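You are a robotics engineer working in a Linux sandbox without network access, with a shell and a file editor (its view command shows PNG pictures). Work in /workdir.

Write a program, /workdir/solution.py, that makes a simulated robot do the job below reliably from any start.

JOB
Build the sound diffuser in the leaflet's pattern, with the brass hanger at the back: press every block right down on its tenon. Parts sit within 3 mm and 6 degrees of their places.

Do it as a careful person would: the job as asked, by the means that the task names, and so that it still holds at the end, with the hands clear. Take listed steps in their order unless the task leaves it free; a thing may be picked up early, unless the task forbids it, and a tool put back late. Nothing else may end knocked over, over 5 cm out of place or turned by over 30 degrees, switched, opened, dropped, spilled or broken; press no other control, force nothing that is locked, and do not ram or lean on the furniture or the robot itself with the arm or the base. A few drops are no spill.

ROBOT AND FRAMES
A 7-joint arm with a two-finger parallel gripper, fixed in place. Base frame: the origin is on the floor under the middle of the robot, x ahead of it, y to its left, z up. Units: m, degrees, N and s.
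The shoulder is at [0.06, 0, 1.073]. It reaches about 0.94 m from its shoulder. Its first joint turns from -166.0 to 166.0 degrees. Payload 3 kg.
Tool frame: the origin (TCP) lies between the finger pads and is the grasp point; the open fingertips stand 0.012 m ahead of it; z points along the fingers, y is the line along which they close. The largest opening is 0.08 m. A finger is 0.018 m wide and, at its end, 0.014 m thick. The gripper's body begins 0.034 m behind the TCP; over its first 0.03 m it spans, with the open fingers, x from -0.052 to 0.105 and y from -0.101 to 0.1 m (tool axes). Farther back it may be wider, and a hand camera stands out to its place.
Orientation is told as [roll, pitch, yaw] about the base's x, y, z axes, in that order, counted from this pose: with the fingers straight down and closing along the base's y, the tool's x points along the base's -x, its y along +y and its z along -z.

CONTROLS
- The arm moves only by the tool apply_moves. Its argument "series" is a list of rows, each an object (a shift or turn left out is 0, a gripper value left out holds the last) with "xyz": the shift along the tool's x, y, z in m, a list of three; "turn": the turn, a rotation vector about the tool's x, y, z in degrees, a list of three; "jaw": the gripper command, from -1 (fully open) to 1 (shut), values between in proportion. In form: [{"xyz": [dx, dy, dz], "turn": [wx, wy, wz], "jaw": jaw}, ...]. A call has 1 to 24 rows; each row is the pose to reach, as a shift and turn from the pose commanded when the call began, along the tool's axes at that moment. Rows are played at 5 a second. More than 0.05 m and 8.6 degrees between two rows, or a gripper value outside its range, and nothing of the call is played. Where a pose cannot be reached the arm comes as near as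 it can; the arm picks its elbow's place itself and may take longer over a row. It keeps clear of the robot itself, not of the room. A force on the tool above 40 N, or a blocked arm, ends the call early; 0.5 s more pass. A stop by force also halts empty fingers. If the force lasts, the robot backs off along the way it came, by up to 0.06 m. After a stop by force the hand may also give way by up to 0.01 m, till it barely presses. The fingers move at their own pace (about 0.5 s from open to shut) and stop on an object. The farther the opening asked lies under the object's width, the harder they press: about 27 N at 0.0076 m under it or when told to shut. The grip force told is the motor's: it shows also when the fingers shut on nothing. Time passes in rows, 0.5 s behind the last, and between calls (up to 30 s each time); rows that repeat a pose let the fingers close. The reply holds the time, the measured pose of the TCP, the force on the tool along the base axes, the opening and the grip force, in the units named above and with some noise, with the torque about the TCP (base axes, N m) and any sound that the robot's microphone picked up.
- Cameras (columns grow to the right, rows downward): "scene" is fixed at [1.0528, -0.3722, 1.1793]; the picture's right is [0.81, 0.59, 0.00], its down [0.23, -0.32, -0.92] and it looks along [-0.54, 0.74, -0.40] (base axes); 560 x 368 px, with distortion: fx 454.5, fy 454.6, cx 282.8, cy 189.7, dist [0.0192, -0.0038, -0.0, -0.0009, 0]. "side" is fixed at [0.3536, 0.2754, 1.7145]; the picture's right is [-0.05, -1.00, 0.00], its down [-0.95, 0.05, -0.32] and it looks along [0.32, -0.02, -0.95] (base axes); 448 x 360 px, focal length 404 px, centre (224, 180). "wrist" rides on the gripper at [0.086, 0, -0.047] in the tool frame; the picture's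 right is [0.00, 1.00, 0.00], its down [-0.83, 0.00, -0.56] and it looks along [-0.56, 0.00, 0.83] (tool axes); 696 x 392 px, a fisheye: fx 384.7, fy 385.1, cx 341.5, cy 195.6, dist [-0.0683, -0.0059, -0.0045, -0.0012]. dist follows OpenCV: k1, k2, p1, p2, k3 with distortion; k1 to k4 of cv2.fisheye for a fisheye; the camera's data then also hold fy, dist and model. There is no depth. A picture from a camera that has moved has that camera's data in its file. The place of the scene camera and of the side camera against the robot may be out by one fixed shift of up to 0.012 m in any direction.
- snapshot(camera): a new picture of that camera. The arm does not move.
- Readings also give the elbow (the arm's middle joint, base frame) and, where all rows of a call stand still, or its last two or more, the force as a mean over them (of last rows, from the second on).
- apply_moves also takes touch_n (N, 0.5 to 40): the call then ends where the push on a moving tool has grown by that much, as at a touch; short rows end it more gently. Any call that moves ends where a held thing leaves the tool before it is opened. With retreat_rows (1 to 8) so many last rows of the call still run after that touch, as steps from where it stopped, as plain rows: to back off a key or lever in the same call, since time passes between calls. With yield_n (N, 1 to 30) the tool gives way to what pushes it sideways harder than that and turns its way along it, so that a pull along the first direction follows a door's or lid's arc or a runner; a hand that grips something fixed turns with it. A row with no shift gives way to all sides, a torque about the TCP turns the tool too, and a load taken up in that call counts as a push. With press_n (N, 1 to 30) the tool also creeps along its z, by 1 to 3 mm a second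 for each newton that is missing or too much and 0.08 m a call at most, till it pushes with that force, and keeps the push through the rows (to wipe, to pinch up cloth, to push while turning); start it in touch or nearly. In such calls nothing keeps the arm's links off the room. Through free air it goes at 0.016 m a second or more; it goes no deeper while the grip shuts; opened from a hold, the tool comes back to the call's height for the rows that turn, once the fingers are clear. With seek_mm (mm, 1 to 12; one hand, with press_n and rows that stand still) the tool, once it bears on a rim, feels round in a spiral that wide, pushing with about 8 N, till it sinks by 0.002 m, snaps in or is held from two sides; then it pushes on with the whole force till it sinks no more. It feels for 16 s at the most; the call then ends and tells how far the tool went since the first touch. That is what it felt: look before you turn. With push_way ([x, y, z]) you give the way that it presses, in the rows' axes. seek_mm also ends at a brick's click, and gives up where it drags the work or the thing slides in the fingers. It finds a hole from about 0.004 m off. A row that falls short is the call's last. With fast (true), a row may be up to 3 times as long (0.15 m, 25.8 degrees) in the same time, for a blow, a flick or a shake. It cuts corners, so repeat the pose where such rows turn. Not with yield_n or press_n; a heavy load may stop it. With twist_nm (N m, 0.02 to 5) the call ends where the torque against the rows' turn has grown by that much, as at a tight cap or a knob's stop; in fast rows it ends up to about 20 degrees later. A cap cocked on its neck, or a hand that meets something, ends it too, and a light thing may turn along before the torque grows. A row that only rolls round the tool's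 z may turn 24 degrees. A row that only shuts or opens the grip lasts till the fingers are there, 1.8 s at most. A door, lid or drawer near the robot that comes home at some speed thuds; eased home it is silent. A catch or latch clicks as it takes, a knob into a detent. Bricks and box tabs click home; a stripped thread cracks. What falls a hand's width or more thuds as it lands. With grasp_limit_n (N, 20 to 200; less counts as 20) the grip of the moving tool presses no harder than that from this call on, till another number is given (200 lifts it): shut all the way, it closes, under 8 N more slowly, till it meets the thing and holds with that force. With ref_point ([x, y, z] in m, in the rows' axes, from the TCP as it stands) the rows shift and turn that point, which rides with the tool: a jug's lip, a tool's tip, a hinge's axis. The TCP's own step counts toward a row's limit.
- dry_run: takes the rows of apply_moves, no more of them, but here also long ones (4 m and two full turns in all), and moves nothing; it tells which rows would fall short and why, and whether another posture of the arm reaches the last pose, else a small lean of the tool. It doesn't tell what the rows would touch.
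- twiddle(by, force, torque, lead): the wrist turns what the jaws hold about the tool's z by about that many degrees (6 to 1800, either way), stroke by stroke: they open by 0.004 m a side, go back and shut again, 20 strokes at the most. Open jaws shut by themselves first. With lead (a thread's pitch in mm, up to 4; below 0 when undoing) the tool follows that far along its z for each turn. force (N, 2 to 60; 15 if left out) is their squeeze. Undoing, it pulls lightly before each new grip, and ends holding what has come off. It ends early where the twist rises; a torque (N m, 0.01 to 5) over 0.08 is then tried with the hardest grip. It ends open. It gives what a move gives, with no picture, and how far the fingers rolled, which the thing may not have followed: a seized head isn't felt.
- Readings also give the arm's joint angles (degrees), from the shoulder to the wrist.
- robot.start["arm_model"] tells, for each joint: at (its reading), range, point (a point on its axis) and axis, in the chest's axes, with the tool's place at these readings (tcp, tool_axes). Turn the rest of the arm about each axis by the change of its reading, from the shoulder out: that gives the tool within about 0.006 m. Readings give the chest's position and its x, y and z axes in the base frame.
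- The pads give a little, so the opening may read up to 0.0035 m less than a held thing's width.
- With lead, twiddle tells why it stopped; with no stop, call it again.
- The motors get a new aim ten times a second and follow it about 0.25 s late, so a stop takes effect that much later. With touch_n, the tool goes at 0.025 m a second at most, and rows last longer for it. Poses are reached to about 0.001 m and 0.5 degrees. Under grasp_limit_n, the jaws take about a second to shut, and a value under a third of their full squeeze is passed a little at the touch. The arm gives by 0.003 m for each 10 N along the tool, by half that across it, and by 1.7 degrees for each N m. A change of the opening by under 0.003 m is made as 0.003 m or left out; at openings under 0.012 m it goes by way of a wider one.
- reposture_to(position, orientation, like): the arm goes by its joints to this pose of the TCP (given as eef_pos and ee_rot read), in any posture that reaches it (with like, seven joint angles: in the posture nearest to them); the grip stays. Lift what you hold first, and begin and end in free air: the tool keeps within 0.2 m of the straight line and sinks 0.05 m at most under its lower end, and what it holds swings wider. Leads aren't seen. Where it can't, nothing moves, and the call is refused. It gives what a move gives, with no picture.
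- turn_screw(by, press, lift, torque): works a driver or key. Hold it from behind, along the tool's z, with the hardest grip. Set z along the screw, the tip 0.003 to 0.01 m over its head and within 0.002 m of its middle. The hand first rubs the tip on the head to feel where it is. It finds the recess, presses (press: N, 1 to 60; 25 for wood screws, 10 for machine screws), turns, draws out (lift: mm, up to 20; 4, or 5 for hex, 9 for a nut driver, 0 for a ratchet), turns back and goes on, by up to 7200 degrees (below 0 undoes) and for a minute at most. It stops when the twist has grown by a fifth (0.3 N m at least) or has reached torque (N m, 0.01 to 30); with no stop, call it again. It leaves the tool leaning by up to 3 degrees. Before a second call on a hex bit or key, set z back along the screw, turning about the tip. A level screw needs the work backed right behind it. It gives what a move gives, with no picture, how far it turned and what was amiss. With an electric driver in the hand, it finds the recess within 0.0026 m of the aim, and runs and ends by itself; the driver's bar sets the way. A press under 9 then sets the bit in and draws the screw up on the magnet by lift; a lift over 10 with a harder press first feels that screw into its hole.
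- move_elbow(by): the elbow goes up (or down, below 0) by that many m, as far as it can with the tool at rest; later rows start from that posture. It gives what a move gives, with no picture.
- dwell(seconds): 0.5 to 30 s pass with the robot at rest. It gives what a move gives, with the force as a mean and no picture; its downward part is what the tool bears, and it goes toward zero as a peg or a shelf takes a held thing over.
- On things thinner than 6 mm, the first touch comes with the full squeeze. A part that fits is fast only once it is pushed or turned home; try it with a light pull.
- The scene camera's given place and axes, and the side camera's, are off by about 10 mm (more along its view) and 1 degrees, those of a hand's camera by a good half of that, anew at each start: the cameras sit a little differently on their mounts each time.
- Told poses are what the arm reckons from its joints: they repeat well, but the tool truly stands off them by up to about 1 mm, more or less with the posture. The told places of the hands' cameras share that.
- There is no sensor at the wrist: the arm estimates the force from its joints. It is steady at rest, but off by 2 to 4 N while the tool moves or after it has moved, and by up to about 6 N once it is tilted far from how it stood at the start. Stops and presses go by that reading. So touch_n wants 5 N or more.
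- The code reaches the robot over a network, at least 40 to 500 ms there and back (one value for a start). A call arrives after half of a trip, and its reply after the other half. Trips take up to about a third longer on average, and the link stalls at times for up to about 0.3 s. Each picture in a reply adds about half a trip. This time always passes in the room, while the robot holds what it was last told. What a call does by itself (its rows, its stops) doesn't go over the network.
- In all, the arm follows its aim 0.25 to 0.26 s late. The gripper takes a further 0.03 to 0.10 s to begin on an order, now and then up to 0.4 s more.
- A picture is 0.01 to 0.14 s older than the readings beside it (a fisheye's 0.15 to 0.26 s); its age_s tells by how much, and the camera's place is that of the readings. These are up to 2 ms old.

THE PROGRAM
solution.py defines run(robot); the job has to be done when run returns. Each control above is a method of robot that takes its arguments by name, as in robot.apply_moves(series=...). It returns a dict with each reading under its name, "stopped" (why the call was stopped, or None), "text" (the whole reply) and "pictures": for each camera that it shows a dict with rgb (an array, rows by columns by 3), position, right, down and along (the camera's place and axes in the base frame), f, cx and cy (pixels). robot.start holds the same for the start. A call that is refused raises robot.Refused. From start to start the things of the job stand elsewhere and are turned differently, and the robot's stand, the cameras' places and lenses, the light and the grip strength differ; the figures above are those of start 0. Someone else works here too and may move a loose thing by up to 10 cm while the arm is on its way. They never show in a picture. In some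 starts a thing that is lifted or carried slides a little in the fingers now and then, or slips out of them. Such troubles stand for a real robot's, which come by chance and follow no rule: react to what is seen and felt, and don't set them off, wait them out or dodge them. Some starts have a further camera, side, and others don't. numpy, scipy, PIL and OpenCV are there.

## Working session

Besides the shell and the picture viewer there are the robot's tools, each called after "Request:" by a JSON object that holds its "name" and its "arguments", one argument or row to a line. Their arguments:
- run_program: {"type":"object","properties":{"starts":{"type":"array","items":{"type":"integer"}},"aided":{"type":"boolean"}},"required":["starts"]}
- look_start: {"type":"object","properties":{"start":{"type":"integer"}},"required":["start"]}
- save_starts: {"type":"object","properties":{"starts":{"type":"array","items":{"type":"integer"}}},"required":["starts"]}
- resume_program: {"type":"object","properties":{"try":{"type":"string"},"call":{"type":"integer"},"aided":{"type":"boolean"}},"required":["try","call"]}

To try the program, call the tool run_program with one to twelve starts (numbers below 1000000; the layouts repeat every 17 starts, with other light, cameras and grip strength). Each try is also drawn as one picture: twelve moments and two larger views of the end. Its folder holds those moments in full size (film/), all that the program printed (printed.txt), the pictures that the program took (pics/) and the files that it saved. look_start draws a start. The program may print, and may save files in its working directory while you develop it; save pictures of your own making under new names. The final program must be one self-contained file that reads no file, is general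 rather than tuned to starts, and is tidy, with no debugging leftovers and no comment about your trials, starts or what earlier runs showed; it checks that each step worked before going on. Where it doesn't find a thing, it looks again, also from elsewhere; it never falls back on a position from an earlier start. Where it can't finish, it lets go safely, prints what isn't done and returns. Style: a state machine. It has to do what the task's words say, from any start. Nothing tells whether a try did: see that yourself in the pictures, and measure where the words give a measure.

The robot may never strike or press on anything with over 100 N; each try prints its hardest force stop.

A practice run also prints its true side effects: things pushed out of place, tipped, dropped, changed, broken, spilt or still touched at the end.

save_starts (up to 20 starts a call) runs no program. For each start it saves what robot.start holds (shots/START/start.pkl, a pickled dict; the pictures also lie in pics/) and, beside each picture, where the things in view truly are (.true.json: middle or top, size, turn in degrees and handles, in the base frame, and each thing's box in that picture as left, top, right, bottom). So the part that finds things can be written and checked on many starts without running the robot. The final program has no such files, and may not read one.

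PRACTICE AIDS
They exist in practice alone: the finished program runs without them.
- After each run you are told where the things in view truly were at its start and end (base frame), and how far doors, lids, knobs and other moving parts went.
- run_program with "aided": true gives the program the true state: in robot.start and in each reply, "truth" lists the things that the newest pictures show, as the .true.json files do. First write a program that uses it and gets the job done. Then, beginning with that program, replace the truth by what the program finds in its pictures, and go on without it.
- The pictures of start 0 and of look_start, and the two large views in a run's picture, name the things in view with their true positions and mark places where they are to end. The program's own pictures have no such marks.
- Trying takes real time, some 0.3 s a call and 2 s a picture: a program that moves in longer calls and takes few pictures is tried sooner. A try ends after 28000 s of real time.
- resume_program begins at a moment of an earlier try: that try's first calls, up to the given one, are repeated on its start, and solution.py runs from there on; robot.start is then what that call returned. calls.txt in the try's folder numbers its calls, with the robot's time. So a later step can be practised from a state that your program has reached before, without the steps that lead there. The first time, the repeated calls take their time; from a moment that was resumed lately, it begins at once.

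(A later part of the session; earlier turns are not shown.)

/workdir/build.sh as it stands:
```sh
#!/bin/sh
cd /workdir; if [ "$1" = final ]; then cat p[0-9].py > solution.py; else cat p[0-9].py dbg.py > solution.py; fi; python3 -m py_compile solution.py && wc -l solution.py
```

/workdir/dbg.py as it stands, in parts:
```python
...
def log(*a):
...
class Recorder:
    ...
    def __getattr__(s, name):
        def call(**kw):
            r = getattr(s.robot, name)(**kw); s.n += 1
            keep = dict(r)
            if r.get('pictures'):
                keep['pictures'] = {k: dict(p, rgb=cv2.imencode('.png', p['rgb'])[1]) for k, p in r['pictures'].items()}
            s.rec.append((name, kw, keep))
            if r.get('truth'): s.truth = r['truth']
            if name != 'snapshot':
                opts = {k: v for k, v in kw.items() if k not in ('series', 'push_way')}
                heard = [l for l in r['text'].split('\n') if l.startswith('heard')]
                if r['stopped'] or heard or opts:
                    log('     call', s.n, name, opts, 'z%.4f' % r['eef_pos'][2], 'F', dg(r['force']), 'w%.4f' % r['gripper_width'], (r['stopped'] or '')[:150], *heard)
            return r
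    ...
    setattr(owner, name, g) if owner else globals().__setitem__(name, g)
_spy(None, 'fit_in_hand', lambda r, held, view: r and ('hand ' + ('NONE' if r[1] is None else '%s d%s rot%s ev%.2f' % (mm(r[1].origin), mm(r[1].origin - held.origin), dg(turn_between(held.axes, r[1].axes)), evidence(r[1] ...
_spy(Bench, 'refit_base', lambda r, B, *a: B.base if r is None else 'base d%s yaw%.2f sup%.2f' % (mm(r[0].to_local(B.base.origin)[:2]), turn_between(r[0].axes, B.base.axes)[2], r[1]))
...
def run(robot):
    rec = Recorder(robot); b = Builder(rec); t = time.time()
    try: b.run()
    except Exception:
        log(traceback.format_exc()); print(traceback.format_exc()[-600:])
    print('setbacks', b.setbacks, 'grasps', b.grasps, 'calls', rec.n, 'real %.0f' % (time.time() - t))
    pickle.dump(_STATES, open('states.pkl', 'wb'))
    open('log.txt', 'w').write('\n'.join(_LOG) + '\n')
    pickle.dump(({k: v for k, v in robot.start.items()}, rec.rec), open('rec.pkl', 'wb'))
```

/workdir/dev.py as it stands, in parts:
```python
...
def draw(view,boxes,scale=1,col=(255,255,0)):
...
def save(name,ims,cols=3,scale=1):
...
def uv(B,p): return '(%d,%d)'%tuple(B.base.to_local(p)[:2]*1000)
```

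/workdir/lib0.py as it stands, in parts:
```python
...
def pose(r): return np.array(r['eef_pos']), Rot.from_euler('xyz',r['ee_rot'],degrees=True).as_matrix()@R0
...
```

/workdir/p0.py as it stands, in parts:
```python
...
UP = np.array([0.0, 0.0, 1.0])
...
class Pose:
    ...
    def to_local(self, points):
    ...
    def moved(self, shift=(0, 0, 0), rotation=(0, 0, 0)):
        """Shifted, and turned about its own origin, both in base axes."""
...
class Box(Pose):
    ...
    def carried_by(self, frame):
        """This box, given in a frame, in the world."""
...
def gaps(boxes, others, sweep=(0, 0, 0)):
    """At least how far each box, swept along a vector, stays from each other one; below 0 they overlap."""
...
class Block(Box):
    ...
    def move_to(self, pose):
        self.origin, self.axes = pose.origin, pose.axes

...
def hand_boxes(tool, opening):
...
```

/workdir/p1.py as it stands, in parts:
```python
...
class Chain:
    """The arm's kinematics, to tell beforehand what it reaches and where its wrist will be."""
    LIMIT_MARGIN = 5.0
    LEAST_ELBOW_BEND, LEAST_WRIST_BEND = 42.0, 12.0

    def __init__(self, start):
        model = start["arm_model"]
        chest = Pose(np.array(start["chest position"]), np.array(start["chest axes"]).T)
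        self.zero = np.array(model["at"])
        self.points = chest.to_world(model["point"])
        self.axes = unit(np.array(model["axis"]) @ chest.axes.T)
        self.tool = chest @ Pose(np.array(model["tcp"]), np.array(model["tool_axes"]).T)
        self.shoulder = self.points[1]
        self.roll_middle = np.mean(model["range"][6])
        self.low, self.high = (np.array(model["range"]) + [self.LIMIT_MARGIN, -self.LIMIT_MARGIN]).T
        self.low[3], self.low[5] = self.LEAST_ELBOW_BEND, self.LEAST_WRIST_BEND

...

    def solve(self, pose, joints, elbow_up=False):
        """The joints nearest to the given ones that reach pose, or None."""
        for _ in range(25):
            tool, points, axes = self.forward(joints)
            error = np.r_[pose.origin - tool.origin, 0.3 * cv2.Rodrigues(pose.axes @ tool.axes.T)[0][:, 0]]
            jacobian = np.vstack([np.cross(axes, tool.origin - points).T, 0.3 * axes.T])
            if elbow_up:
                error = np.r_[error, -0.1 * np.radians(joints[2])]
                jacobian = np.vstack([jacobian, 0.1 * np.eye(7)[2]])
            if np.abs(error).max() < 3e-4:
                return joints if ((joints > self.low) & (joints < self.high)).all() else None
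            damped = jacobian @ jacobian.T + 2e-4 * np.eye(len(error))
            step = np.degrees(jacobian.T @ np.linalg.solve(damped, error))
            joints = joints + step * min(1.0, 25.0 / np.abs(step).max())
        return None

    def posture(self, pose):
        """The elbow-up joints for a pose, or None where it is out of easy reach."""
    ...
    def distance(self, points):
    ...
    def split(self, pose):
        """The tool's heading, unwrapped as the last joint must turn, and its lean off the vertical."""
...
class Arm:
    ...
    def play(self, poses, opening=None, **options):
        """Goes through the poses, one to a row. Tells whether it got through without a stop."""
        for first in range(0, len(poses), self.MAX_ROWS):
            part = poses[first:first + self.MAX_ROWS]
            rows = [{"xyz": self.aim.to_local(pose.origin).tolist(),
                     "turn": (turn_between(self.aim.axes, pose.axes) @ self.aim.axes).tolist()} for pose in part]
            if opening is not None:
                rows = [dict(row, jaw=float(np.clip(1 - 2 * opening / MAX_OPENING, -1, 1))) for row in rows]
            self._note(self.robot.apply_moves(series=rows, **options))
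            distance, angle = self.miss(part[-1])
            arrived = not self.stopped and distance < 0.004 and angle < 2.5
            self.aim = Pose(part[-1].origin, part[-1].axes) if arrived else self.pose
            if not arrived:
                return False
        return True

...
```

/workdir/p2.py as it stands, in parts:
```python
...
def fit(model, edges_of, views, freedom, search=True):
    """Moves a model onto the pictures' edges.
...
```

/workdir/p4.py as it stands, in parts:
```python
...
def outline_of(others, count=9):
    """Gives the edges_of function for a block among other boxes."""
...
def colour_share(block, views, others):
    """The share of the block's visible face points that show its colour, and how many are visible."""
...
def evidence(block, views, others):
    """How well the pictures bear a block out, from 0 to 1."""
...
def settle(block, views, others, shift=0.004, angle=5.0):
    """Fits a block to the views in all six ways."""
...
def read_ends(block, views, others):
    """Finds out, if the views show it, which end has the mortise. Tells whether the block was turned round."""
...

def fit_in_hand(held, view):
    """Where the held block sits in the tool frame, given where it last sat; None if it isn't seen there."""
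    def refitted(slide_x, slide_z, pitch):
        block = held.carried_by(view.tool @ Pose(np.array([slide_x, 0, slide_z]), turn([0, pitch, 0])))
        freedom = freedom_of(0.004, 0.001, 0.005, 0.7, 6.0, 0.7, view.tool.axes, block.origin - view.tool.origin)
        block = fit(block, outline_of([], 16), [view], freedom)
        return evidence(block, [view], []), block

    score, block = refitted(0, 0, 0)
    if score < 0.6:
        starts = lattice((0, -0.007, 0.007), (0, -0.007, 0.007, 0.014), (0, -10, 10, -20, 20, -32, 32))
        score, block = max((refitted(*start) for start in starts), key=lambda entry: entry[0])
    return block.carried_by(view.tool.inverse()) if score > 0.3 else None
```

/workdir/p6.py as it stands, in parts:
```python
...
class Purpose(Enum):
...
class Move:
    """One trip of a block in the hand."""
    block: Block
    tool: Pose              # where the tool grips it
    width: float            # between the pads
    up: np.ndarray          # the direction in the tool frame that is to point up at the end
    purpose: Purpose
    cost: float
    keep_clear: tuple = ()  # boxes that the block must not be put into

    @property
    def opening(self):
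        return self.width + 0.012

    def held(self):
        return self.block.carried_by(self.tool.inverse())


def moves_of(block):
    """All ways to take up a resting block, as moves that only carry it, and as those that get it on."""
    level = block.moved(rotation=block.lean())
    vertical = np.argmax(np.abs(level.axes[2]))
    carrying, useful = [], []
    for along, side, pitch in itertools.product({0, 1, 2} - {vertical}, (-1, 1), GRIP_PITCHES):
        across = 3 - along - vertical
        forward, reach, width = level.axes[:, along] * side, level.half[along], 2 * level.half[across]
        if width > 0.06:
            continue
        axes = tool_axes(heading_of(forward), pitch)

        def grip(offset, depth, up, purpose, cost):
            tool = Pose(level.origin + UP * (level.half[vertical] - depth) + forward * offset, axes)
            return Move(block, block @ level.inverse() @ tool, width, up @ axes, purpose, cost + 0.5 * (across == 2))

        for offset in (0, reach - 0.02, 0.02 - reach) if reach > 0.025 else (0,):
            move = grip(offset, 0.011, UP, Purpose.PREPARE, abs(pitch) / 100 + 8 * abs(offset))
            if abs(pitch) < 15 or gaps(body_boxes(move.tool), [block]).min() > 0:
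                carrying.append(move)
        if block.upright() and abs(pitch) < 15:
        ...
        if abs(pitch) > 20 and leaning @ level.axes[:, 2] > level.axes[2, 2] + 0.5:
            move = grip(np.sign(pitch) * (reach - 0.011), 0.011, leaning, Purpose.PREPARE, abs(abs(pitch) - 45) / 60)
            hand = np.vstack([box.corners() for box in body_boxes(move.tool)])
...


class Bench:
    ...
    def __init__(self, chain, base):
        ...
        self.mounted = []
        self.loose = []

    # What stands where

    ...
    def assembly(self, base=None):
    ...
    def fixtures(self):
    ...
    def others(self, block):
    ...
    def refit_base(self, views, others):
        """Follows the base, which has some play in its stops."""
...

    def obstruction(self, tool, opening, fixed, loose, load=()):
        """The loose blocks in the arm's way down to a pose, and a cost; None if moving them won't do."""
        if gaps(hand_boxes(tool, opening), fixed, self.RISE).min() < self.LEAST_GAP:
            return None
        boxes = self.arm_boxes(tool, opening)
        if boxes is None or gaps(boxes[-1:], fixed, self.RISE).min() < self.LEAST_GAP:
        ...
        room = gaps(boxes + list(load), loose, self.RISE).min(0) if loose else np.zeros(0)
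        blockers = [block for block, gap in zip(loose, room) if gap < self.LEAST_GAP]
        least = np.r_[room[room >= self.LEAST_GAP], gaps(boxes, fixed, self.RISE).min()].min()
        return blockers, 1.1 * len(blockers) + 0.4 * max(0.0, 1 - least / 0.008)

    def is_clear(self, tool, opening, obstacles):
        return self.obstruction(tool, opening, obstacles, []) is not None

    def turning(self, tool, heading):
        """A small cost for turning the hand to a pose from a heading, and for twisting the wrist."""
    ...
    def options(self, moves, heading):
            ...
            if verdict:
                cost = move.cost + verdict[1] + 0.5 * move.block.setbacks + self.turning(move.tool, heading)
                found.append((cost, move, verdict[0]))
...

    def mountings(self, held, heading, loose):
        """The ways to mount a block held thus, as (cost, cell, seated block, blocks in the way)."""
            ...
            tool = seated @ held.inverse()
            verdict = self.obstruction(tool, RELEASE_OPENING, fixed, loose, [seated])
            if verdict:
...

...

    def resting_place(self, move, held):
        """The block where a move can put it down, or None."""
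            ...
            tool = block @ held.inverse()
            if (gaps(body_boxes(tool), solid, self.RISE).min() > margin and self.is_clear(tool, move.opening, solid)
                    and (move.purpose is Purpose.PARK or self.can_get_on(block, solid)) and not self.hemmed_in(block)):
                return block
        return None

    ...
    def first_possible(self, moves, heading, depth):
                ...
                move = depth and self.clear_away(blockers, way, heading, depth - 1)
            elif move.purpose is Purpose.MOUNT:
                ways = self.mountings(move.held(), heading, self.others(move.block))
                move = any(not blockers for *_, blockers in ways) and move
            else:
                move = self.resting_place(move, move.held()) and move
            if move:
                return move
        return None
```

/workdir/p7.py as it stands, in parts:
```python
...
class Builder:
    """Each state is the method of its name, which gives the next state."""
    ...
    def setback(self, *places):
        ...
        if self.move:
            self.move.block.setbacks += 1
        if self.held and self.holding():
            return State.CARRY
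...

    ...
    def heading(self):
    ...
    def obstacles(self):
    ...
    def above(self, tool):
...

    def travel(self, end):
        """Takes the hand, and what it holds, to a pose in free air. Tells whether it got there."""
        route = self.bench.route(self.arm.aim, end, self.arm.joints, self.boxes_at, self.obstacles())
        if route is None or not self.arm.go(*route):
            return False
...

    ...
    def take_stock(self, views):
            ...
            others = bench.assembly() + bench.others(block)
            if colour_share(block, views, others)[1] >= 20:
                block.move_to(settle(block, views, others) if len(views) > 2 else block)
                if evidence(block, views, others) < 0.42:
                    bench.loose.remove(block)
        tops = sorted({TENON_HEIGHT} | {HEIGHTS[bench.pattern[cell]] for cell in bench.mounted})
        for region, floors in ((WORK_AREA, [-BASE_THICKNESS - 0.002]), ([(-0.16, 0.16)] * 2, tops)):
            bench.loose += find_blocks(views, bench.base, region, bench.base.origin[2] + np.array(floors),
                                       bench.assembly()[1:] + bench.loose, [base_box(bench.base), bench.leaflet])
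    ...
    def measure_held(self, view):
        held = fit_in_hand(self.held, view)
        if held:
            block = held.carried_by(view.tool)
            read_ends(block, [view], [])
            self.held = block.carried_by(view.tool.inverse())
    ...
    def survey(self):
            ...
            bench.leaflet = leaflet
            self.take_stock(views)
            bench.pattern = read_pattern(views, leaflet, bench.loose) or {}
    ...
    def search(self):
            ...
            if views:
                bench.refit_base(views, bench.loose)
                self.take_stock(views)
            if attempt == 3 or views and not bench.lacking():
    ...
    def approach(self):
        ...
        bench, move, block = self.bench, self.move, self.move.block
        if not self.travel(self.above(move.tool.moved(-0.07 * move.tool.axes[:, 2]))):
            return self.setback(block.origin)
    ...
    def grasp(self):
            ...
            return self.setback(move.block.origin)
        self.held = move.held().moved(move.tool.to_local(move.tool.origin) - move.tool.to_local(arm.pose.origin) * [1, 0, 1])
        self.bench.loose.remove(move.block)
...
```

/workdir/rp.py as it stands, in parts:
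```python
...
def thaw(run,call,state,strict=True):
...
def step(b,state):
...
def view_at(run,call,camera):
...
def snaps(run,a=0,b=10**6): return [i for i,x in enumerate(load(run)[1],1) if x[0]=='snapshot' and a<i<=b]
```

View /workdir/v/a.png

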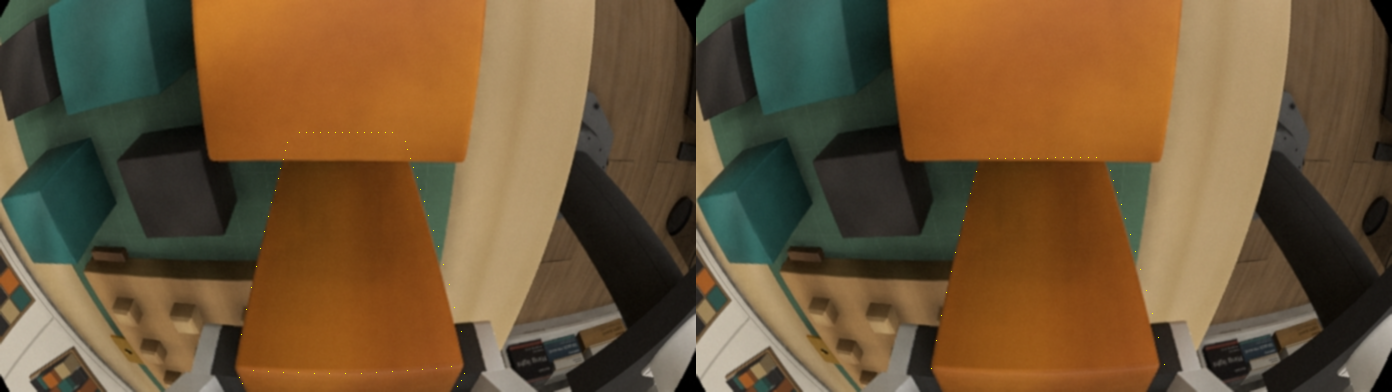

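```bash
cd /workdir && cat > /tmp/a.py <<'E'
exec(open('/workdir/rp.py').read())
b=thaw('008',571,'carry'); B=b.bench; m=b.move; 
print(m.held().origin,b.held.origin, m.up)
step(b,'carry')
for h in (m.held(),b.held):
  for p in (Purpose.PREPARE,Purpose.PARK):
    r=B.resting_place(replace(m,purpose=p),h); print(p,r and uv(B,r.origin))
print(uv(B,b.target.origin), b.target is m.block)
ca,us=moves_of(m.block)
for mv in us: print(B.chain.split(mv.tool),B.obstruction(mv.tool,mv.opening,B.fixtures(),B.others(m.block)), gaps(hand_boxes(mv.tool,mv.opening),[B.leaflet],B.RISE).min(),B.chain.posture(mv.tool))
print(B.chain.distance(m.block.origin))
E
python3 /tmp/a.py; grep -n -A9 "PLAN>APPROACH #560" runs/008_start0/log.txt | cut -c1-140
```

```text
[0.0017 0.     0.0036] [0.0023 0.     0.0034] [-0.4226  0.     -0.9063]
    hand [2.5 -1.2 1.5] d[0.2 -1.2 -1.9] rot[0.1 0.6 -0.3] ev0.71
CARRY>SET_DOWN #572 0s q[11 50 11 37] to None [245 80 -4]
Purpose.PREPARE (150,-39)
Purpose.PARK (150,-39)
Purpose.PREPARE None
Purpose.PARK None
(244,79) True
(np.float64(138.1596470761061), array([-1.3474,  0.2463,  0.    ])) None 0.04514646837092495 None
(np.float64(138.30123976638052), array([ -1.3569, -11.7514,   0.    ])) None 0.05911563614840054 None
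(np.float64(138.0179903845325), array([-1.3577, 12.2441,  0.    ])) None 0.03872565756617746 None
(np.float64(-41.84035292389392), array([ 1.3474, -0.2463,  0.    ])) None 0.04514646837092495 None
(np.float64(-41.98200961546752), array([  1.3577, -12.2441,   0.    ])) None 0.03872565756617741 None
(np.float64(-41.698760233619495), array([ 1.3569, 11.7514,  0.    ])) None 0.05911563614840054 None
(np.float64(228.15964707610627), array([0.2463, 1.3474, 0.    ])) None 0.049655694159035646 None
(np.float64(228.13378660305673), array([  0.2477, -10.6525,   0.    ])) None 0.04248495837999422 None
(np.float64(228.18557155064397), array([ 0.2486, 13.3473,  0.    ])) None 0.06533188791391636 None
(np.float64(48.15964707610627), array([-0.2463, -1.3474,  0.    ])) None 0.049655694159035646 None
(np.float64(48.18557155064397), array([ -0.2486, -13.3473,   0.    ])) None 0.06533188791391636 None
(np.float64(48.13378660305668), array([-0.2477, 10.6525,  0.    ])) None 0.04248495837999422 None
0.8512962687098379
328:PLAN>APPROACH #560 1s q[8 76 -13 46] PREPARE black [245 81 -4] h48 p-26 cost1.2
329-     call 562 move_elbow {'by': 0.3} z0.8895 F [-1.1 -0.6 0.7] w0.0567 
330-APPROACH>GRASP #564 6s q[10 71 13 35] 
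331-     call 567 apply_moves {'touch_n': 8.0} z0.7670 F [-1.2 -0.8 0.8] w0.0567 
332-    trim 1.0>0.8 mm 0.22>0.29 deg n1
333-GRASP>CARRY #569 7s q[10 45 11 37] 
334-    hand [2.5 -1.2 1.5] d[0.2 -1.2 -1.9] rot[0.1 0.6 -0.3] ev0.71
335-CARRY>SET_DOWN #572 6s q[11 50 11 37] to None [245 80 -4]
336-    hand [2.4 -1.2 1.4] d[-0.2 0.0 -0.1] rot[0.0 -0.3 0.0] ev0.71
337-     call 575 apply_moves {'touch_n': 8.0} z0.7688 F [-0.6 -0.3 1.3] w0.0447 
```

```bash
cd /workdir && cat > ed.py <<'E'
def sub(path, old, new, count=1):
    s=open('/workdir/'+path).read()
    assert s.count(old)>=1, (path, old[:60])
    assert count!=1 or s.count(old)==1, ('many', path, old[:60])
    open('/workdir/'+path,'w').write(s.replace(old,new))
E
python3 - <<'E'
from ed import sub
sub('p0.py',"self.origin, self.axes = pose.origin, pose.axes","self.origin, self.axes = pose.origin, Rotation.from_matrix(pose.axes).as_matrix()")
# looser limits on the way than at the goals
sub('p1.py','''    LIMIT_MARGIN = 5.0
    LEAST_ELBOW_BEND, LEAST_WRIST_BEND = 42.0, 12.0
''','''    LEAST_ELBOW_BEND, LEAST_WRIST_BEND = 30.0, 2.0
    RESERVE = np.array([4, 4, 4, 12, 4, 10, 4])  # kept at the places of work, for the ways there
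''')
sub('p1.py',"np.array(model[\"range\"]) + [self.LIMIT_MARGIN, -self.LIMIT_MARGIN]","np.array(model[\"range\"]) + [2, -2]")
sub('p1.py','''    def solve(self, pose, joints, elbow_up=False):
        """The joints nearest to the given ones that reach pose, or None."""''','''    def solve(self, pose, joints, at_ease=False):
        """The joints nearest to the given ones that reach pose, or None. At ease, the elbow is up."""
        reserve = self.RESERVE * at_ease''')
sub('p1.py',"            if elbow_up:","            if at_ease:")
sub('p1.py',"((joints > self.low) & (joints < self.high)).all()","((joints > self.low + reserve) & (joints < self.high - reserve)).all()")
sub('p1.py',"distance < 0.004 and angle < 2.5","distance < 0.007 and angle < 3.5")
sub('p4.py','''def fit_in_hand(held, view):''','''def fit_in_hand(held, view, others):''')
sub('p4.py','''        block = fit(block, outline_of([], 16), [view], freedom)
        return evidence(block, [view], []), block
''','''        block = fit(block, outline_of(others, 16), [view], freedom)
        return evidence(block, [view], others) - 5 * np.hypot(slide_x, slide_z) - abs(pitch) / 400, block
''')
sub('p6.py',"move = grip(offset, 0.011, UP,","move = grip(offset, depth, UP,")
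sub('p6.py',"grip(np.sign(pitch) * (reach - 0.011), 0.011, leaning","grip(np.sign(pitch) * (reach - 0.011), depth, leaning")
sub('p6.py',"    carrying, useful = [], []\n","    depth = min(0.011, level.half[vertical] - 0.006)\n    carrying, useful = [], []\n")
sub('p6.py',"def obstruction(self, tool, opening, fixed, loose, load=()):","def obstruction(self, tool, opening, fixed, loose, load=(), least_gap=LEAST_GAP):")
sub('p6.py','''self.RISE).min() < self.LEAST_GAP:
            return None
        boxes''','''self.RISE).min() < least_gap:
            return None
        boxes''')
sub('p6.py',"fixed, self.RISE).min() < self.LEAST_GAP:","fixed, self.RISE).min() < least_gap:")
sub('p6.py',"if gap < self.LEAST_GAP]","if gap < least_gap]")
sub('p6.py',"room[room >= self.LEAST_GAP]","room[room >= least_gap]")
sub('p6.py','''    def is_clear(self, tool, opening, obstacles):
        return self.obstruction(tool, opening, obstacles, []) is not None''','''    def is_clear(self, tool, opening, obstacles, least_gap=LEAST_GAP):
        return self.obstruction(tool, opening, obstacles, [], (), least_gap) is not None''')
sub('p6.py',"def mountings(self, held, heading, loose):","def mountings(self, held, heading, loose, least_gap=LEAST_GAP):")
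sub('p6.py',"RELEASE_OPENING, fixed, loose, [seated])","RELEASE_OPENING, fixed, loose, [seated], least_gap)")
sub('p6.py',"def resting_place(self, move, held):","def resting_place(self, move, held, least_gap=LEAST_GAP):")
sub('p6.py',"> margin and self.is_clear(tool, move.opening, solid)\n","> margin\n                    and self.is_clear(tool, move.opening, solid, least_gap)\n")
sub('p6.py',"cost = move.cost + verdict[1] + 0.5 * move.block.setbacks + self.turning(move.tool, heading)","cost = move.cost + verdict[1] + self.turning(move.tool, heading)\n                cost += move.block.setbacks * self.chance.uniform(0.2, 0.6)")
sub('p6.py',"        self.loose = []\n","        self.loose = []\n        self.chance = np.random.default_rng(0)  # varies the grip on a block that gave trouble\n")

sub('p7.py','''    def travel(self, end):
        """Takes the hand, and what it holds, to a pose in free air. Tells whether it got there."""
        route = self.bench.route(self.arm.aim, end, self.arm.joints, self.boxes_at, self.obstacles())
''','''    def travel(self, *ends):
        """Takes the hand and what it holds to the first of the poses that has a clear way. Tells whether it did."""
        routes = (self.bench.route(self.arm.aim, end, self.arm.joints, self.boxes_at, self.obstacles()) for end in ends)
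        route = next(filter(None, routes), None)
''')
sub('p7.py',"self.travel(self.above(move.tool.moved(-0.07 * move.tool.axes[:, 2])))","self.travel(*(self.above(move.tool.moved(-back * move.tool.axes[:, 2])) for back in (0.07, 0.03, 0)))")
sub('p7.py','''        held = fit_in_hand(self.held, view)
        if held:
            block = held.carried_by(view.tool)
            read_ends(block, [view], [])''','''        others = self.bench.assembly() + self.bench.loose
        held = fit_in_hand(self.held, view, others)
        if held:
            block = held.carried_by(view.tool)
            read_ends(block, [view], others)''')
sub('p7.py','''            if colour_share(block, views, others)[1] >= 20:
                block.move_to(settle(block, views, others) if len(views) > 2 else block)
                if evidence(block, views, others) < 0.42:
                    bench.loose.remove(block)''','''            if colour_share(block, views, others)[1] >= 20:
                settled = settle(block, views, others)
                before, after = evidence(block, views, others), evidence(settled, views, others)
                if max(before, after) < 0.42:
                    bench.loose.remove(block)
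                elif after > before + 0.1:
                    block.move_to(settled)''')
sub('p7.py','''                bench.refit_base(views, bench.loose)
                self.take_stock''','''                self.take_stock''')
sub('p7.py',"self.held = move.held().moved(move.tool.to_local(move.tool.origin) - move.tool.to_local(arm.pose.origin) * [1, 0, 1])","self.held = move.held().moved(-move.tool.to_local(arm.pose.origin) * [1, 0, 1])")
sub('p7.py','''        if move.purpose is Purpose.MOUNT:
            ways = [way for way in bench.mountings(self.held, self.heading(), bench.loose) if not way[3]]
            if seen and ways and move.block.setbacks < 3:
                _, self.cell, self.target, _ = ways[0]
        for purpose in (move.purpose, Purpose.PARK):
            self.target = self.target or bench.resting_place(replace(move, purpose=purpose), self.held)
        self.target = self.target or move.block
''','''        if move.purpose is Purpose.MOUNT and seen and move.setbacks < 2:
            ways = [way for way in bench.mountings(self.held, self.heading(), bench.loose, 0.001) if not way[3]]
            if ways:
                _, self.cell, self.target, _ = ways[0]
        for purpose, gap in itertools.product((move.purpose, Purpose.PARK), (bench.LEAST_GAP, 0.0)):
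            self.target = self.target or bench.resting_place(replace(move, purpose=purpose), self.held, gap)
        self.target = self.target or move.block
        self.held.setbacks += self.target is move.block or move.purpose is Purpose.MOUNT and not self.cell
''')
sub('p7.py','''            self.move.block.setbacks += 1
''','''            self.move.setbacks += 1
            self.move.block.setbacks += 1
''')
sub('p6.py','''must not be put into
''','''must not be put into
    setbacks: int = 0
''')
sub('dbg.py',"lambda r, held, view: r and","lambda r, held, view, others: r and")
sub('dbg.py',"[view], [])))))","[view], others)))))")
sub('dbg.py',"rec = Recorder(robot); b = Builder(rec); t = time.time()","rec = Recorder(robot); b = Builder(rec); t = time.time(); b.MAX_SETBACKS, b.MAX_GRASPS = 7, 42")
sub('dbg.py',"if r['stopped'] or heard or opts:","if r['stopped'] or heard or (opts and name != 'move_elbow' and opts != {'touch_n': 8.0}):")
sub('dbg.py',"(r['stopped'] or '')[:150]","(r['stopped'] or '').replace('the force on the tool changed by as much as was asked; the commanded pose now lies on the row\\'s line, as far along as the tool got', 'touch')[:150]")
sub('dbg.py',"    print('setbacks', b.setbacks,","    print('mounted', b.bench and len(b.bench.mounted), 'setbacks', b.setbacks,")
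E
./build.sh; sed -n 1,200p t_plan.py | head -40
```

```text
1791 solution.py
exec(open('/workdir/dev.py').read())
for a in sys.argv[1:]:
    n=int(a.rstrip('f')); B=bench_of(n); t0=time.time(); L=[]; heading=45; worst=0
    for b in B.loose:
        b.ends_known=True
        if a.endswith('f') and not b.upright(): b.axes=b.axes@turn([180,0,0])
    while B.due_cells() and len(L)<45 and not (len(L)>3 and L[-1]==L[-2] and ':' in L[-1]):
        t1=time.time(); m=B.next_move(heading); worst=max(worst,time.time()-t1)
        if not m: L.append('STUCK'); break
        held=m.held(); b=m.block; pitch=B.chain.split(m.tool)[1][1]
        tag=b.colour[0]+('' if b.upright() else '_')+(('%+d'%round(pitch)) if abs(pitch)>3 else '')
        if m.purpose is Purpose.MOUNT:
            B.loose.remove(b); w=B.mountings(held,B.chain.split(m.tool)[0],B.loose)[0]; B.mounted.append(w[1]); heading=B.chain.split(w[2]@held.inverse())[0]; L.append(tag.upper())
        else:
            p=B.resting_place(m,held); L.append(m.purpose.name[:2].lower()+':'+tag+uv(B,b.origin)+'>'+('' if p.upright() else '_')+uv(B,p.origin)); b.move_to(p); heading=B.chain.split(p@held.inverse())[0]
    print(a,len(L),'%.0fs worst %.0fs'%(time.time()-t0,worst),' '.join(L),flush=True)
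```

Request:
{"name": "run_program", "arguments": {
  "starts": [14,1,2,3],
  "aided": true
}}

```text
start 14: the program ran to its end; ended at 1125 s after 603 calls; force stops 0; side effects: none; picture: runs/009_start14/film.png
truly, at the start (base frame, m): orange block middle [0.467, 0.487, 0.8], turned -49.0 degrees; teal block middle [0.756, 0.086, 0.775], turned -44.0 degrees; cream block middle [0.409, 0.319, 0.788], turned -48.0 degrees; black block middle [0.701, 0.141, 0.763], turned -43.0 degrees; black block middle [0.754, -0.026, 0.763], turned -47.0 degrees; cream block middle [0.354, 0.374, 0.788], turned -42.0 degrees; orange block middle [0.356, 0.486, 0.8], turned -46.0 degrees; teal block middle [0.757, 0.197, 0.775], turned -41.0 degrees; cream block middle [0.466, 0.375, 0.788], turned -45.0 degrees; black block middle [0.811, 0.03, 0.763], turned -49.0 degrees; teal block middle [0.299, 0.429, 0.775], turned -44.0 degrees; orange block middle [0.699, 0.029, 0.8], turned -48.0 degrees; teal block middle [0.523, 0.432, 0.775], turned -43.0 degrees; orange block middle [0.644, 0.084, 0.8], turned -47.0 degrees; black block middle [0.812, 0.142, 0.763], turned -42.0 degrees; cream block middle [0.411, 0.431, 0.788], turned -46.0 degrees
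truly, at the end (base frame, m): orange block middle [0.516, 0.224, 0.819], turned -44.0 degrees; teal block middle [0.482, 0.258, 0.794], turned -45.0 degrees; cream block middle [0.516, 0.292, 0.806], turned -135.0 degrees; black block middle [0.551, 0.19, 0.781], turned -45.0 degrees; black block middle [0.55, 0.326, 0.781], turned -45.0 degrees; cream block middle [0.584, 0.292, 0.806], turned -45.0 degrees; orange block middle [0.618, 0.191, 0.819], turned -45.0 degrees; teal block middle [0.618, 0.326, 0.794], turned -45.0 degrees; cream block middle [0.585, 0.156, 0.806], turned -135.0 degrees; black block middle [0.55, 0.258, 0.781], turned -135.0 degrees; teal block middle [0.584, 0.224, 0.794], turned -135.0 degrees; orange block middle [0.618, 0.258, 0.819], turned -45.0 degrees; teal block middle [0.652, 0.225, 0.794], turned -45.0 degrees; orange block middle [0.584, 0.36, 0.819], turned -45.0 degrees; black block middle [0.686, 0.259, 0.781], turned -45.0 degrees; cream block middle [0.652, 0.292, 0.806], turned -45.0 degrees
The diffuser is built: all 16 blocks are pressed home.
mounted 16 setbacks 1 grasps 22 calls 603 real 1325

start 1: the program ran to its end; ended at 1278 s after 736 calls; force stops 1, the hardest at 40 N; side effects: none; picture: runs/009_start1/film.png
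truly, at the start (base frame, m): orange block middle [0.494, 0.591, 0.77], turned 115.0 degrees; teal block middle [0.791, 0.192, 0.775], turned -44.0 degrees; cream block middle [0.445, 0.425, 0.788], turned -48.0 degrees; black block middle [0.736, 0.247, 0.763], turned -43.0 degrees; black block middle [0.764, 0.06, 0.763], turned 22.0 degrees; cream block middle [0.39, 0.48, 0.788], turned -42.0 degrees; orange block middle [0.391, 0.592, 0.8], turned -46.0 degrees; teal block middle [0.793, 0.303, 0.775], turned -41.0 degrees; cream block middle [0.501, 0.482, 0.788], turned -45.0 degrees; black block middle [0.846, 0.136, 0.763], turned -49.0 degrees; teal block middle [0.319, 0.51, 0.77], turned -129.0 degrees; orange block middle [0.735, 0.135, 0.8], turned -48.0 degrees; teal block middle [0.558, 0.538, 0.775], turned -43.0 degrees; orange block middle [0.68, 0.19, 0.8], turned -47.0 degrees; black block middle [0.848, 0.248, 0.763], turned -42.0 degrees; cream block middle [0.446, 0.523, 0.77], turned 94.0 degrees
truly, at the end (base frame, m): orange block middle [0.653, 0.365, 0.819], turned -135.0 degrees; teal block middle [0.518, 0.364, 0.794], turned -45.0 degrees; cream block middle [0.619, 0.399, 0.806], turned -45.0 degrees; black block middle [0.586, 0.297, 0.781], turned -45.0 degrees; black block middle [0.585, 0.365, 0.781], turned -45.0 degrees; cream block middle [0.551, 0.398, 0.806], turned -135.0 degrees; orange block middle [0.619, 0.467, 0.819], turned -45.0 degrees; teal block middle [0.653, 0.433, 0.794], turned -45.0 degrees; cream block middle [0.62, 0.263, 0.806], turned -45.0 degrees; black block middle [0.585, 0.433, 0.781], turned 135.0 degrees; teal block middle [0.619, 0.331, 0.794], turned 135.0 degrees; orange block middle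 [0.552, 0.331, 0.819], turned -45.0 degrees; teal block middle [0.687, 0.331, 0.794], turned -45.0 degrees; orange block middle [0.653, 0.297, 0.819], turned 45.0 degrees; black block middle [0.721, 0.365, 0.781], turned -45.0 degrees; cream block middle [0.687, 0.399, 0.806], turned 135.0 degrees
The diffuser is built: all 16 blocks are pressed home.
mounted 16 setbacks 1 grasps 29 calls 736 real 1541

start 2: the program ran to its end; ended at 476 s after 222 calls; force stops 0; side effects: none; picture: runs/009_start2/film.png
truly, at the start (base frame, m): orange block middle [0.479, 0.585, 0.77], turned -33.0 degrees; teal block middle [0.756, 0.156, 0.775], turned -44.0 degrees; cream block middle [0.409, 0.39, 0.788], turned -48.0 degrees; black block middle [0.684, 0.213, 0.763], turned -60.0 degrees; black block middle [0.754, 0.045, 0.763], turned -47.0 degrees; cream block middle [0.354, 0.445, 0.788], turned -42.0 degrees; orange block middle [0.36, 0.572, 0.77], turned 25.0 degrees; teal block middle [0.757, 0.268, 0.775], turned -41.0 degrees; cream block middle [0.466, 0.446, 0.788], turned -45.0 degrees; black block middle [0.82, 0.109, 0.763], turned -87.0 degrees; teal block middle [0.282, 0.474, 0.77], turned 68.0 degrees; orange block middle [0.699, 0.1, 0.8], turned -48.0 degrees; teal block middle [0.513, 0.493, 0.77], turned -148.0 degrees; orange block middle [0.644, 0.155, 0.8], turned -47.0 degrees; black block middle [0.812, 0.213, 0.763], turned -42.0 degrees; cream block middle [0.41, 0.482, 0.77], turned 54.0 degrees
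truly, at the end (base frame, m): orange block middle [0.479, 0.585, 0.77], turned -32.0 degrees; teal block middle [0.756, 0.156, 0.775], turned -44.0 degrees; cream block middle [0.409, 0.39, 0.788], turned -48.0 degrees; black block middle [0.549, 0.26, 0.781], turned 45.0 degrees; black block middle [0.549, 0.396, 0.781], turned -45.0 degrees; cream block middle [0.354, 0.445, 0.788], turned -42.0 degrees; orange block middle [0.36, 0.572, 0.77], turned 27.0 degrees; teal block middle [0.166, 0.563, 0.767], turned -45.0 degrees; cream block middle [0.466, 0.446, 0.788], turned -45.0 degrees; black block middle [0.82, 0.109, 0.763], turned -87.0 degrees; teal block middle [0.282, 0.475, 0.77], turned 69.0 degrees; orange block middle [0.699, 0.1, 0.8], turned -48.0 degrees; teal block middle [0.513, 0.493, 0.77], turned -149.0 degrees; orange block middle [0.796, -0.053, 0.792], turned -45.0 degrees; black block middle [0.549, 0.328, 0.781], turned -45.0 degrees; cream block middle [0.41, 0.482, 0.77], turned 56.0 degrees
Stopped, as too many setbacks. Not mounted: orange at row 1, column 1; teal at row 1, column 2; cream at row 1, column 3; black at row 1, column 4; cream at row 2, column 2; orange at row 2, column 3; teal at row 2, column 4; cream at row 3, column 1; teal at row 3, column 3; orange at row 3, column 4; teal at row 4, column 1; orange at row 4, column 2; cream at row 4, column 4.
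mounted 3 setbacks 8 grasps 7 calls 222 real 619

start 3: the program ran to its end; ended at 1303 s after 641 calls; force stops 0; side effects: none; picture: runs/009_start3/film.png
truly, at the start (base frame, m): orange block middle [0.538, 0.487, 0.8], turned -49.0 degrees; teal block middle [0.827, 0.086, 0.775], turned -44.0 degrees; cream block middle [0.48, 0.319, 0.788], turned -48.0 degrees; black block middle [0.771, 0.141, 0.763], turned -43.0 degrees; black block middle [0.815, -0.032, 0.763], turned 87.0 degrees; cream block middle [0.425, 0.374, 0.788], turned -42.0 degrees; orange block middle [0.416, 0.493, 0.77], turned 137.0 degrees; teal block middle [0.828, 0.197, 0.775], turned -41.0 degrees; cream block middle [0.537, 0.375, 0.788], turned -45.0 degrees; black block middle [0.89, 0.046, 0.763], turned -53.0 degrees; teal block middle [0.35, 0.398, 0.77], turned -36.0 degrees; orange block middle [0.77, 0.029, 0.8], turned -48.0 degrees; teal block middle [0.593, 0.432, 0.775], turned -43.0 degrees; orange block middle [0.715, 0.084, 0.8], turned -47.0 degrees; black block middle [0.883, 0.142, 0.763], turned -42.0 degrees; cream block middle [0.482, 0.431, 0.788], turned -46.0 degrees
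truly, at the end (base frame, m): orange block middle [0.587, 0.225, 0.819], turned -44.0 degrees; teal block middle [0.553, 0.258, 0.794], turned -45.0 degrees; cream block middle [0.587, 0.292, 0.806], turned -45.0 degrees; black block middle [0.757, 0.259, 0.781], turned -45.0 degrees; black block middle [0.621, 0.259, 0.781], turned 44.0 degrees; cream block middle [0.655, 0.157, 0.806], turned -45.0 degrees; orange block middle [0.689, 0.259, 0.819], turned -135.0 degrees; teal block middle [0.689, 0.327, 0.794], turned -45.0 degrees; cream block middle [0.723, 0.293, 0.806], turned -45.0 degrees; black block middle [0.621, 0.191, 0.781], turned -135.0 degrees; teal block middle [0.655, 0.225, 0.794], turned -135.0 degrees; orange block middle [0.655, 0.36, 0.819], turned -134.0 degrees; teal block middle [0.723, 0.225, 0.794], turned -45.0 degrees; orange block middle [0.689, 0.191, 0.819], turned -45.0 degrees; black block middle [0.621, 0.326, 0.781], turned 135.0 degrees; cream block middle [0.655, 0.293, 0.806], turned -45.0 degrees
The diffuser is built: all 16 blocks are pressed home.
mounted 16 setbacks 0 grasps 26 calls 641 real 1573
```

```bash
cd /workdir; cat > rep.py <<'E'
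import sys,glob,re
# rep.py RUN [ctx]: setbacks with context, and insert/press statistics
ctx=int(sys.argv[2]) if len(sys.argv)>2 else 4
for d in sorted(glob.glob(f'/workdir/runs/{sys.argv[1]}*')):
    L=open(d+'/log.txt').read().split('\n'); print('==',d.split('/')[-1], re.search(r'cam .*',' '.join(l for l in L if l.startswith('SURVEY'))+' cam -').group(0)[:50])
    print('  '+' '.join((lambda m:m[1][:2].lower()+':'+m[2][0]+('_' if m[2][-1]=='_' else '')+(m[3] if abs(int(m[3]))>4 else '') if m[1]!='MOUNT' else m[2][0].upper()+(m[3] if abs(int(m[3]))>4 else ''))(m) if m else '!' for l in L for m in [re.search(r'(MOUNT|PARK|PREPARE) (\w+) .* p(-?\d+)',l)] if m or 'SETBACK' in l))
    ins=[l for l in L if "'touch_n': 12" in l]; print('  ins stops',sum('stopped' in l for l in ins),'of',len(ins),'seeks',sum('seek_mm' in l for l in L),'2nd press',sum("'touch_n': 30" in l for l in L),'snaps',sum('snap' in l for l in L),'heard',[l.split('heard')[-1] for l in L if 'heard' in l and 'snap' not in l])
    last=-9
    for i,l in enumerate(L):
        if ctx and ('SETBACK' in l or 'Traceback' in l or 'force on the tool' in l):
            for k in range(max(i-ctx,last+1),i+2): print('   ',k,L[k].strip()[:170])
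            last=i+1
E
python3 rep.py 009; ls runs/009_start1
```

```text
== 009_start1 cam [1.2 -3.8 6.7] [-0.1 -0.3 -0.3] cast [0.22 -0.
  B-11 pa:o pa:o pa:t B pa:t B-12 pa:t B-12 T T pa:o pa:o_11 ! T pr:t_10 pr:t_ pr:t_-34 T C C C pr:c_ pr:c_-24 C O O O pr:o_45 O
  ins stops 2 of 16 seeks 2 2nd press 1 snaps 16 heard []
    151 hand [-2.3 1.7 10.7] d[-0.0 1.7 -0.3] rot[0.2 0.6 0.0] ev0.75
    152 CARRY>SET_DOWN #331 12s q[-15 128 31 35] to None [60 -170 -4]
    153 hand [0.4 1.0 5.4] d[2.7 -0.7 -5.2] rot[1.1 -1.5 0.3] ev0.59
    154 call 334 apply_moves {'touch_n': 8.0} z0.7745 F [0.0 -1.0 -2.0] w0.0448 stopped in row 2: touch
    155 SETBACK 1 at line set_down1618
    156 SET_DOWN>CARRY #334 7s q[-12 127 36 32]
    240 trim 0.4>0.2 mm 0.34>0.34 deg n3
    241 trim 0.6>0.1 mm 0.34>0.41 deg n3
    242 call 505 apply_moves {'touch_n': 12} z0.8395 F [-0.5 -1.3 3.6] w0.0448
    243 INSERT>PRESS #506 28s q[-8 95 7 44]
    244 call 510 apply_moves {'touch_n': 22} z0.8584 F [1.3 -1.4 0.7] w0.0000 stopped in row 19: the force on the tool passed its limit at 40 N (the readings are from after the s
    245 PRESS>PLAN #511 8s q[-8 95 6 49]
== 009_start14 cam [1.6 1.8 -5.0] [0.0 0.1 0.2] cast [0.20 -0.39 
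  B B-12 ! B-12 pa:o pa:o pa:t B pa:t B T T pa:o T pa:o T C C C C O O O O
  ins stops 0 of 16 seeks 0 2nd press 1 snaps 16 heard []
    17 INSERT>PRESS #60 34s q[9 126 -9 25]
    18 call 64 apply_moves {'touch_n': 22} z0.8084 F [-0.3 0.6 1.2] w0.0000 stopped in row 19: touch heard: snap
    19 PRESS>PLAN #65 11s q[12 128 -5 35]
    20 PLAN>APPROACH #65 1s q[12 128 -5 35] MOUNT black [322 -77 -2] h132 p-12 cost0.3
    21 SETBACK 1 at line approach1566
    22 APPROACH>SEARCH #69 6s q[3 78 6 66]
== 009_start2 cam [3.0 -5.5 5.5] [0.0 0.3 0.3] cast [0.27 -0.43 
  B-12 pa:t B pa:o B ! B pa:t24 ! pa:t24 ! pa:t24 ! pa:t24 ! pa:o ! pa:t24 ! pa:o11 !
  ins stops 1 of 3 seeks 1 2nd press 0 snaps 3 heard []
    50 GRASP>CARRY #127 10s q[-12 99 14 37]
    51 hand [0.1 1.6 7.3] d[-0.1 1.6 -0.6] rot[0.0 -0.7 -0.1] ev0.64
    52 CARRY>INSERT #130 8s q[-9 88 9 48] to (0, 3) [72 72 15]
    53 hand NONE
    54 SETBACK 1 at line insert1631
    55 INSERT>CARRY #131 2s q[-9 88 9 48]
    74 PLAN>APPROACH #169 1s q[1 124 -1 40] PARK teal [244 1 10] h45 p24 cost0.2
    75 NO ROUTE
    76 APPROACH>GRASP #172 5s q[-6 26 -7 103]
    77 NO ROUTE
    78 SETBACK 2 at line grasp1580
    79 GRASP>SEARCH #173 1s q[-6 26 -7 103]
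    122 PLAN>APPROACH #181 1s q[-6 26 -7 103] PARK teal [243 1 10] h46 p24 cost0.2
    123 NO ROUTE
    124 NO ROUTE
    125 NO ROUTE
    126 SETBACK 3 at line approach1556
    127 APPROACH>SEARCH #181 1s q[-6 26 -7 103]
    166 PLAN>APPROACH #189 1s q[-6 26 -7 103] PARK teal [243 1 10] h46 p24 cost0.2
    167 NO ROUTE
    168 NO ROUTE
    169 NO ROUTE
    170 SETBACK 4 at line approach1556
    171 APPROACH>SEARCH #189 1s q[-6 26 -7 103]
    210 PLAN>APPROACH #197 1s q[-6 26 -7 103] PARK teal [243 1 10] h46 p24 cost0.2
    211 NO ROUTE
    212 NO ROUTE
    213 NO ROUTE
    214 SETBACK 5 at line approach1556
    215 APPROACH>SEARCH #197 1s q[-6 26 -7 103]
    254 PLAN>APPROACH #205 1s q[-6 26 -7 103] PARK orange [244 -79 35] h41 p0 cost0.0
    255 NO ROUTE
    256 NO ROUTE
    257 NO ROUTE
    258 SETBACK 6 at line approach1556
    259 APPROACH>SEARCH #205 1s q[-6 26 -7 103]
    298 PLAN>APPROACH #213 1s q[-6 26 -7 103] PARK teal [243 1 10] h46 p24 cost0.2
    299 NO ROUTE
    300 NO ROUTE
    301 NO ROUTE
    302 SETBACK 7 at line approach1556
    303 APPROACH>SEARCH #213 1s q[-6 26 -7 103]
    342 PLAN>APPROACH #221 1s q[-6 26 -7 103] PARK orange [244 -79 35] h-48 p11 cost0.1
    343 NO ROUTE
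    344 NO ROUTE
    345 NO ROUTE
    346 SETBACK 8 at line approach1556
    347 APPROACH>SEARCH #221 1s q[-6 26 -7 103]
== 009_start3 cam [1.8 4.4 2.0] [-0.2 0.0 0.0] cast [0.24 -0.41 
  pa:o B pa:o pa:t B pr:b24 B pa:t pr:b-25 B T T pa:o T pr:t_12 pr:t_-24 T C C C C O O O pr:o_45 O
  ins stops 2 of 16 seeks 2 2nd press 1 snaps 16 heard []
calls.txt
film
film.png
log.txt
pics
printed.txt
rec.pkl
solution.py
states.pkl
```

```bash
cd /workdir && sed -n '22,25p' runs/009_start14/log.txt | cut -c1-400; sed -n '55,62p' runs/009_start2/log.txt | cut -c1-150;  grep -h -B2 -A3 "seek_mm" runs/009_start*/log.txt | cut -c1-150 | grep -v "^INSERT\|^--\|^PRESS"; grep -h -B1 "'touch_n': 30" runs/009_start*/log.txt | cut -c1-150; cat > /tmp/a.py <<'E'
exec(open('/workdir/rp.py').read())
ims=[]
b=thaw('009_start2',130,'insert'); v=view_at('009_start2',131,b.camera); ims.append(draw(v,[b.held.carried_by(v.tool)]))
v=view_at('009_start2',snaps('009_start2',131)[0],b.camera); ims.append(draw(v,[b.held.carried_by(v.tool)]))
b=thaw('009_start1',331,'set_down'); v=view_at('009_start1',332,b.camera); ims.append(draw(v,[b.held.carried_by(v.tool)]))
b=thaw('009_start14',65,'approach'); v=view_at('009_start14',snaps('009_start14',65)[0],b.camera); ims.append(draw(v,b.bench.loose))
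save('a',ims,2)
E
python3 /tmp/a.py
```

```text
    SETBACK 1 at line approach1566
APPROACH>SEARCH #69 6s q[3 78 6 66] 
SEARCH>PLAN #81 25s q[9 88 -8 62] lacking [] o[166 -77 35] c[-166 1 23] c[-166 -78 22] t[166 83 10] o[244 -77 35] c[-244 -79 22] b[166 3 -3] o[-244 81 35] c[-244 1 22] t[-166 81 10] o[-322 1 35] t[-322 -79 9] b[322 -77 -2] t[229 29 10] b[244 83 -3]
PLAN>APPROACH #81 1s q[9 88 -8 62] MOUNT black [322 -77 -2] h132 p-12 cost0.3
    SETBACK 1 at line insert1631
INSERT>CARRY #131 2s q[-9 88 9 48] 
    hand NONE
CARRY>SET_DOWN #136 23s q[12 99 -15 39] to None [160 -10 -3]
    hand [1.6 -0.3 7.0] d[1.5 -1.9 -0.3] rot[-0.0 -0.6 -0.2] ev0.72
     call 140 apply_moves {'touch_n': 6} z0.7722 F [0.0 -1.1 1.9] w0.0448 stopped in row 5: touch
SET_DOWN>PLAN #142 12s q[16 101 -12 48] 
PLAN>APPROACH #142 0s q[16 101 -12 48] MOUNT black [160 -10 -3] h134 p0 cost0.0
    trim 1.1>0.8 mm 0.20>0.20 deg n3
     call 128 apply_moves {'touch_n': 12} z0.7988 F [0.5 -0.5 -1.7] w0.0448 stopped in row 14: touch
     call 129 apply_moves {'press_n': 14, 'seek_mm': 4} z0.7899 F [0.6 -1.0 0.8] w0.0448 stopped in row 3: it sank and bears again, or is held from tw
     call 134 apply_moves {'touch_n': 22} z0.8084 F [1.2 0.7 -2.5] w0.0000 stopped in row 19: touch heard: snap
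    trim 0.6>1.1 mm 0.28>0.22 deg n3
     call 295 apply_moves {'touch_n': 12} z0.8231 F [0.4 -0.4 1.2] w0.0448 stopped in row 14: touch
     call 296 apply_moves {'press_n': 14, 'seek_mm': 4} z0.8144 F [2.0 0.8 -0.1] w0.0448 stopped in row 3: it sank and bears again, or is held from tw
     call 301 apply_moves {'touch_n': 22} z0.8336 F [-1.6 -1.4 2.2] w0.0000 stopped in row 19: touch heard: snap
    trim 0.8>0.5 mm 0.49>0.18 deg n3
     call 91 apply_moves {'touch_n': 12} z0.7995 F [0.3 0.1 0.8] w0.0448 stopped in row 15: touch
     call 92 apply_moves {'press_n': 14, 'seek_mm': 4} z0.7900 F [-0.3 0.4 1.1] w0.0448 stopped in row 3: it sank and bears again, or is held from two
     call 97 apply_moves {'touch_n': 22} z0.8090 F [-1.7 -0.4 2.0] w0.0000 stopped in row 19: touch
    trim 0.8>1.3 mm 0.17>0.40 deg n3
     call 295 apply_moves {'touch_n': 12} z0.8215 F [-2.1 -0.2 -1.0] w0.0446 stopped in row 15: touch
     call 296 apply_moves {'press_n': 14, 'seek_mm': 4} z0.8133 F [-2.1 -0.3 1.3] w0.0446 stopped in row 3: it sank and bears again, or is held from t
     call 301 apply_moves {'touch_n': 22} z0.8324 F [-2.5 -0.9 1.5] w0.0000 stopped in row 21: touch heard: snap
    trim 0.4>0.4 mm 0.52>0.50 deg n3
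     call 501 apply_moves {'touch_n': 12} z0.8481 F [-2.6 0.1 -1.0] w0.0446 stopped in row 17: touch
     call 502 apply_moves {'press_n': 14, 'seek_mm': 4} z0.8383 F [-1.8 5.4 8.3] w0.0449 
     call 507 apply_moves {'touch_n': 22} z0.8575 F [-1.2 -0.1 1.6] w0.0000 stopped in row 19: touch heard: snap
     call 179 apply_moves {'touch_n': 22} z0.8113 F [-1.1 -2.4 2.8] w0.0000 stopped in row 20: touch
     call 181 apply_moves {'touch_n': 30} z0.8099 F [-2.2 -1.5 4.6] w0.0000 stopped in row 23: touch heard: snap
--
     call 234 apply_moves {'touch_n': 22} z0.8095 F [-0.4 1.3 2.0] w0.0000 stopped in row 21: touch
     call 236 apply_moves {'touch_n': 30} z0.8084 F [-1.4 -0.2 3.1] w0.0000 stopped in row 24: touch heard: snap
--
     call 132 apply_moves {'touch_n': 22} z0.8087 F [-2.5 0.2 2.7] w0.0000 stopped in row 21: touch
     call 134 apply_moves {'touch_n': 30} z0.8075 F [-10.2 -3.6 24.2] w0.0000  heard: snap
```

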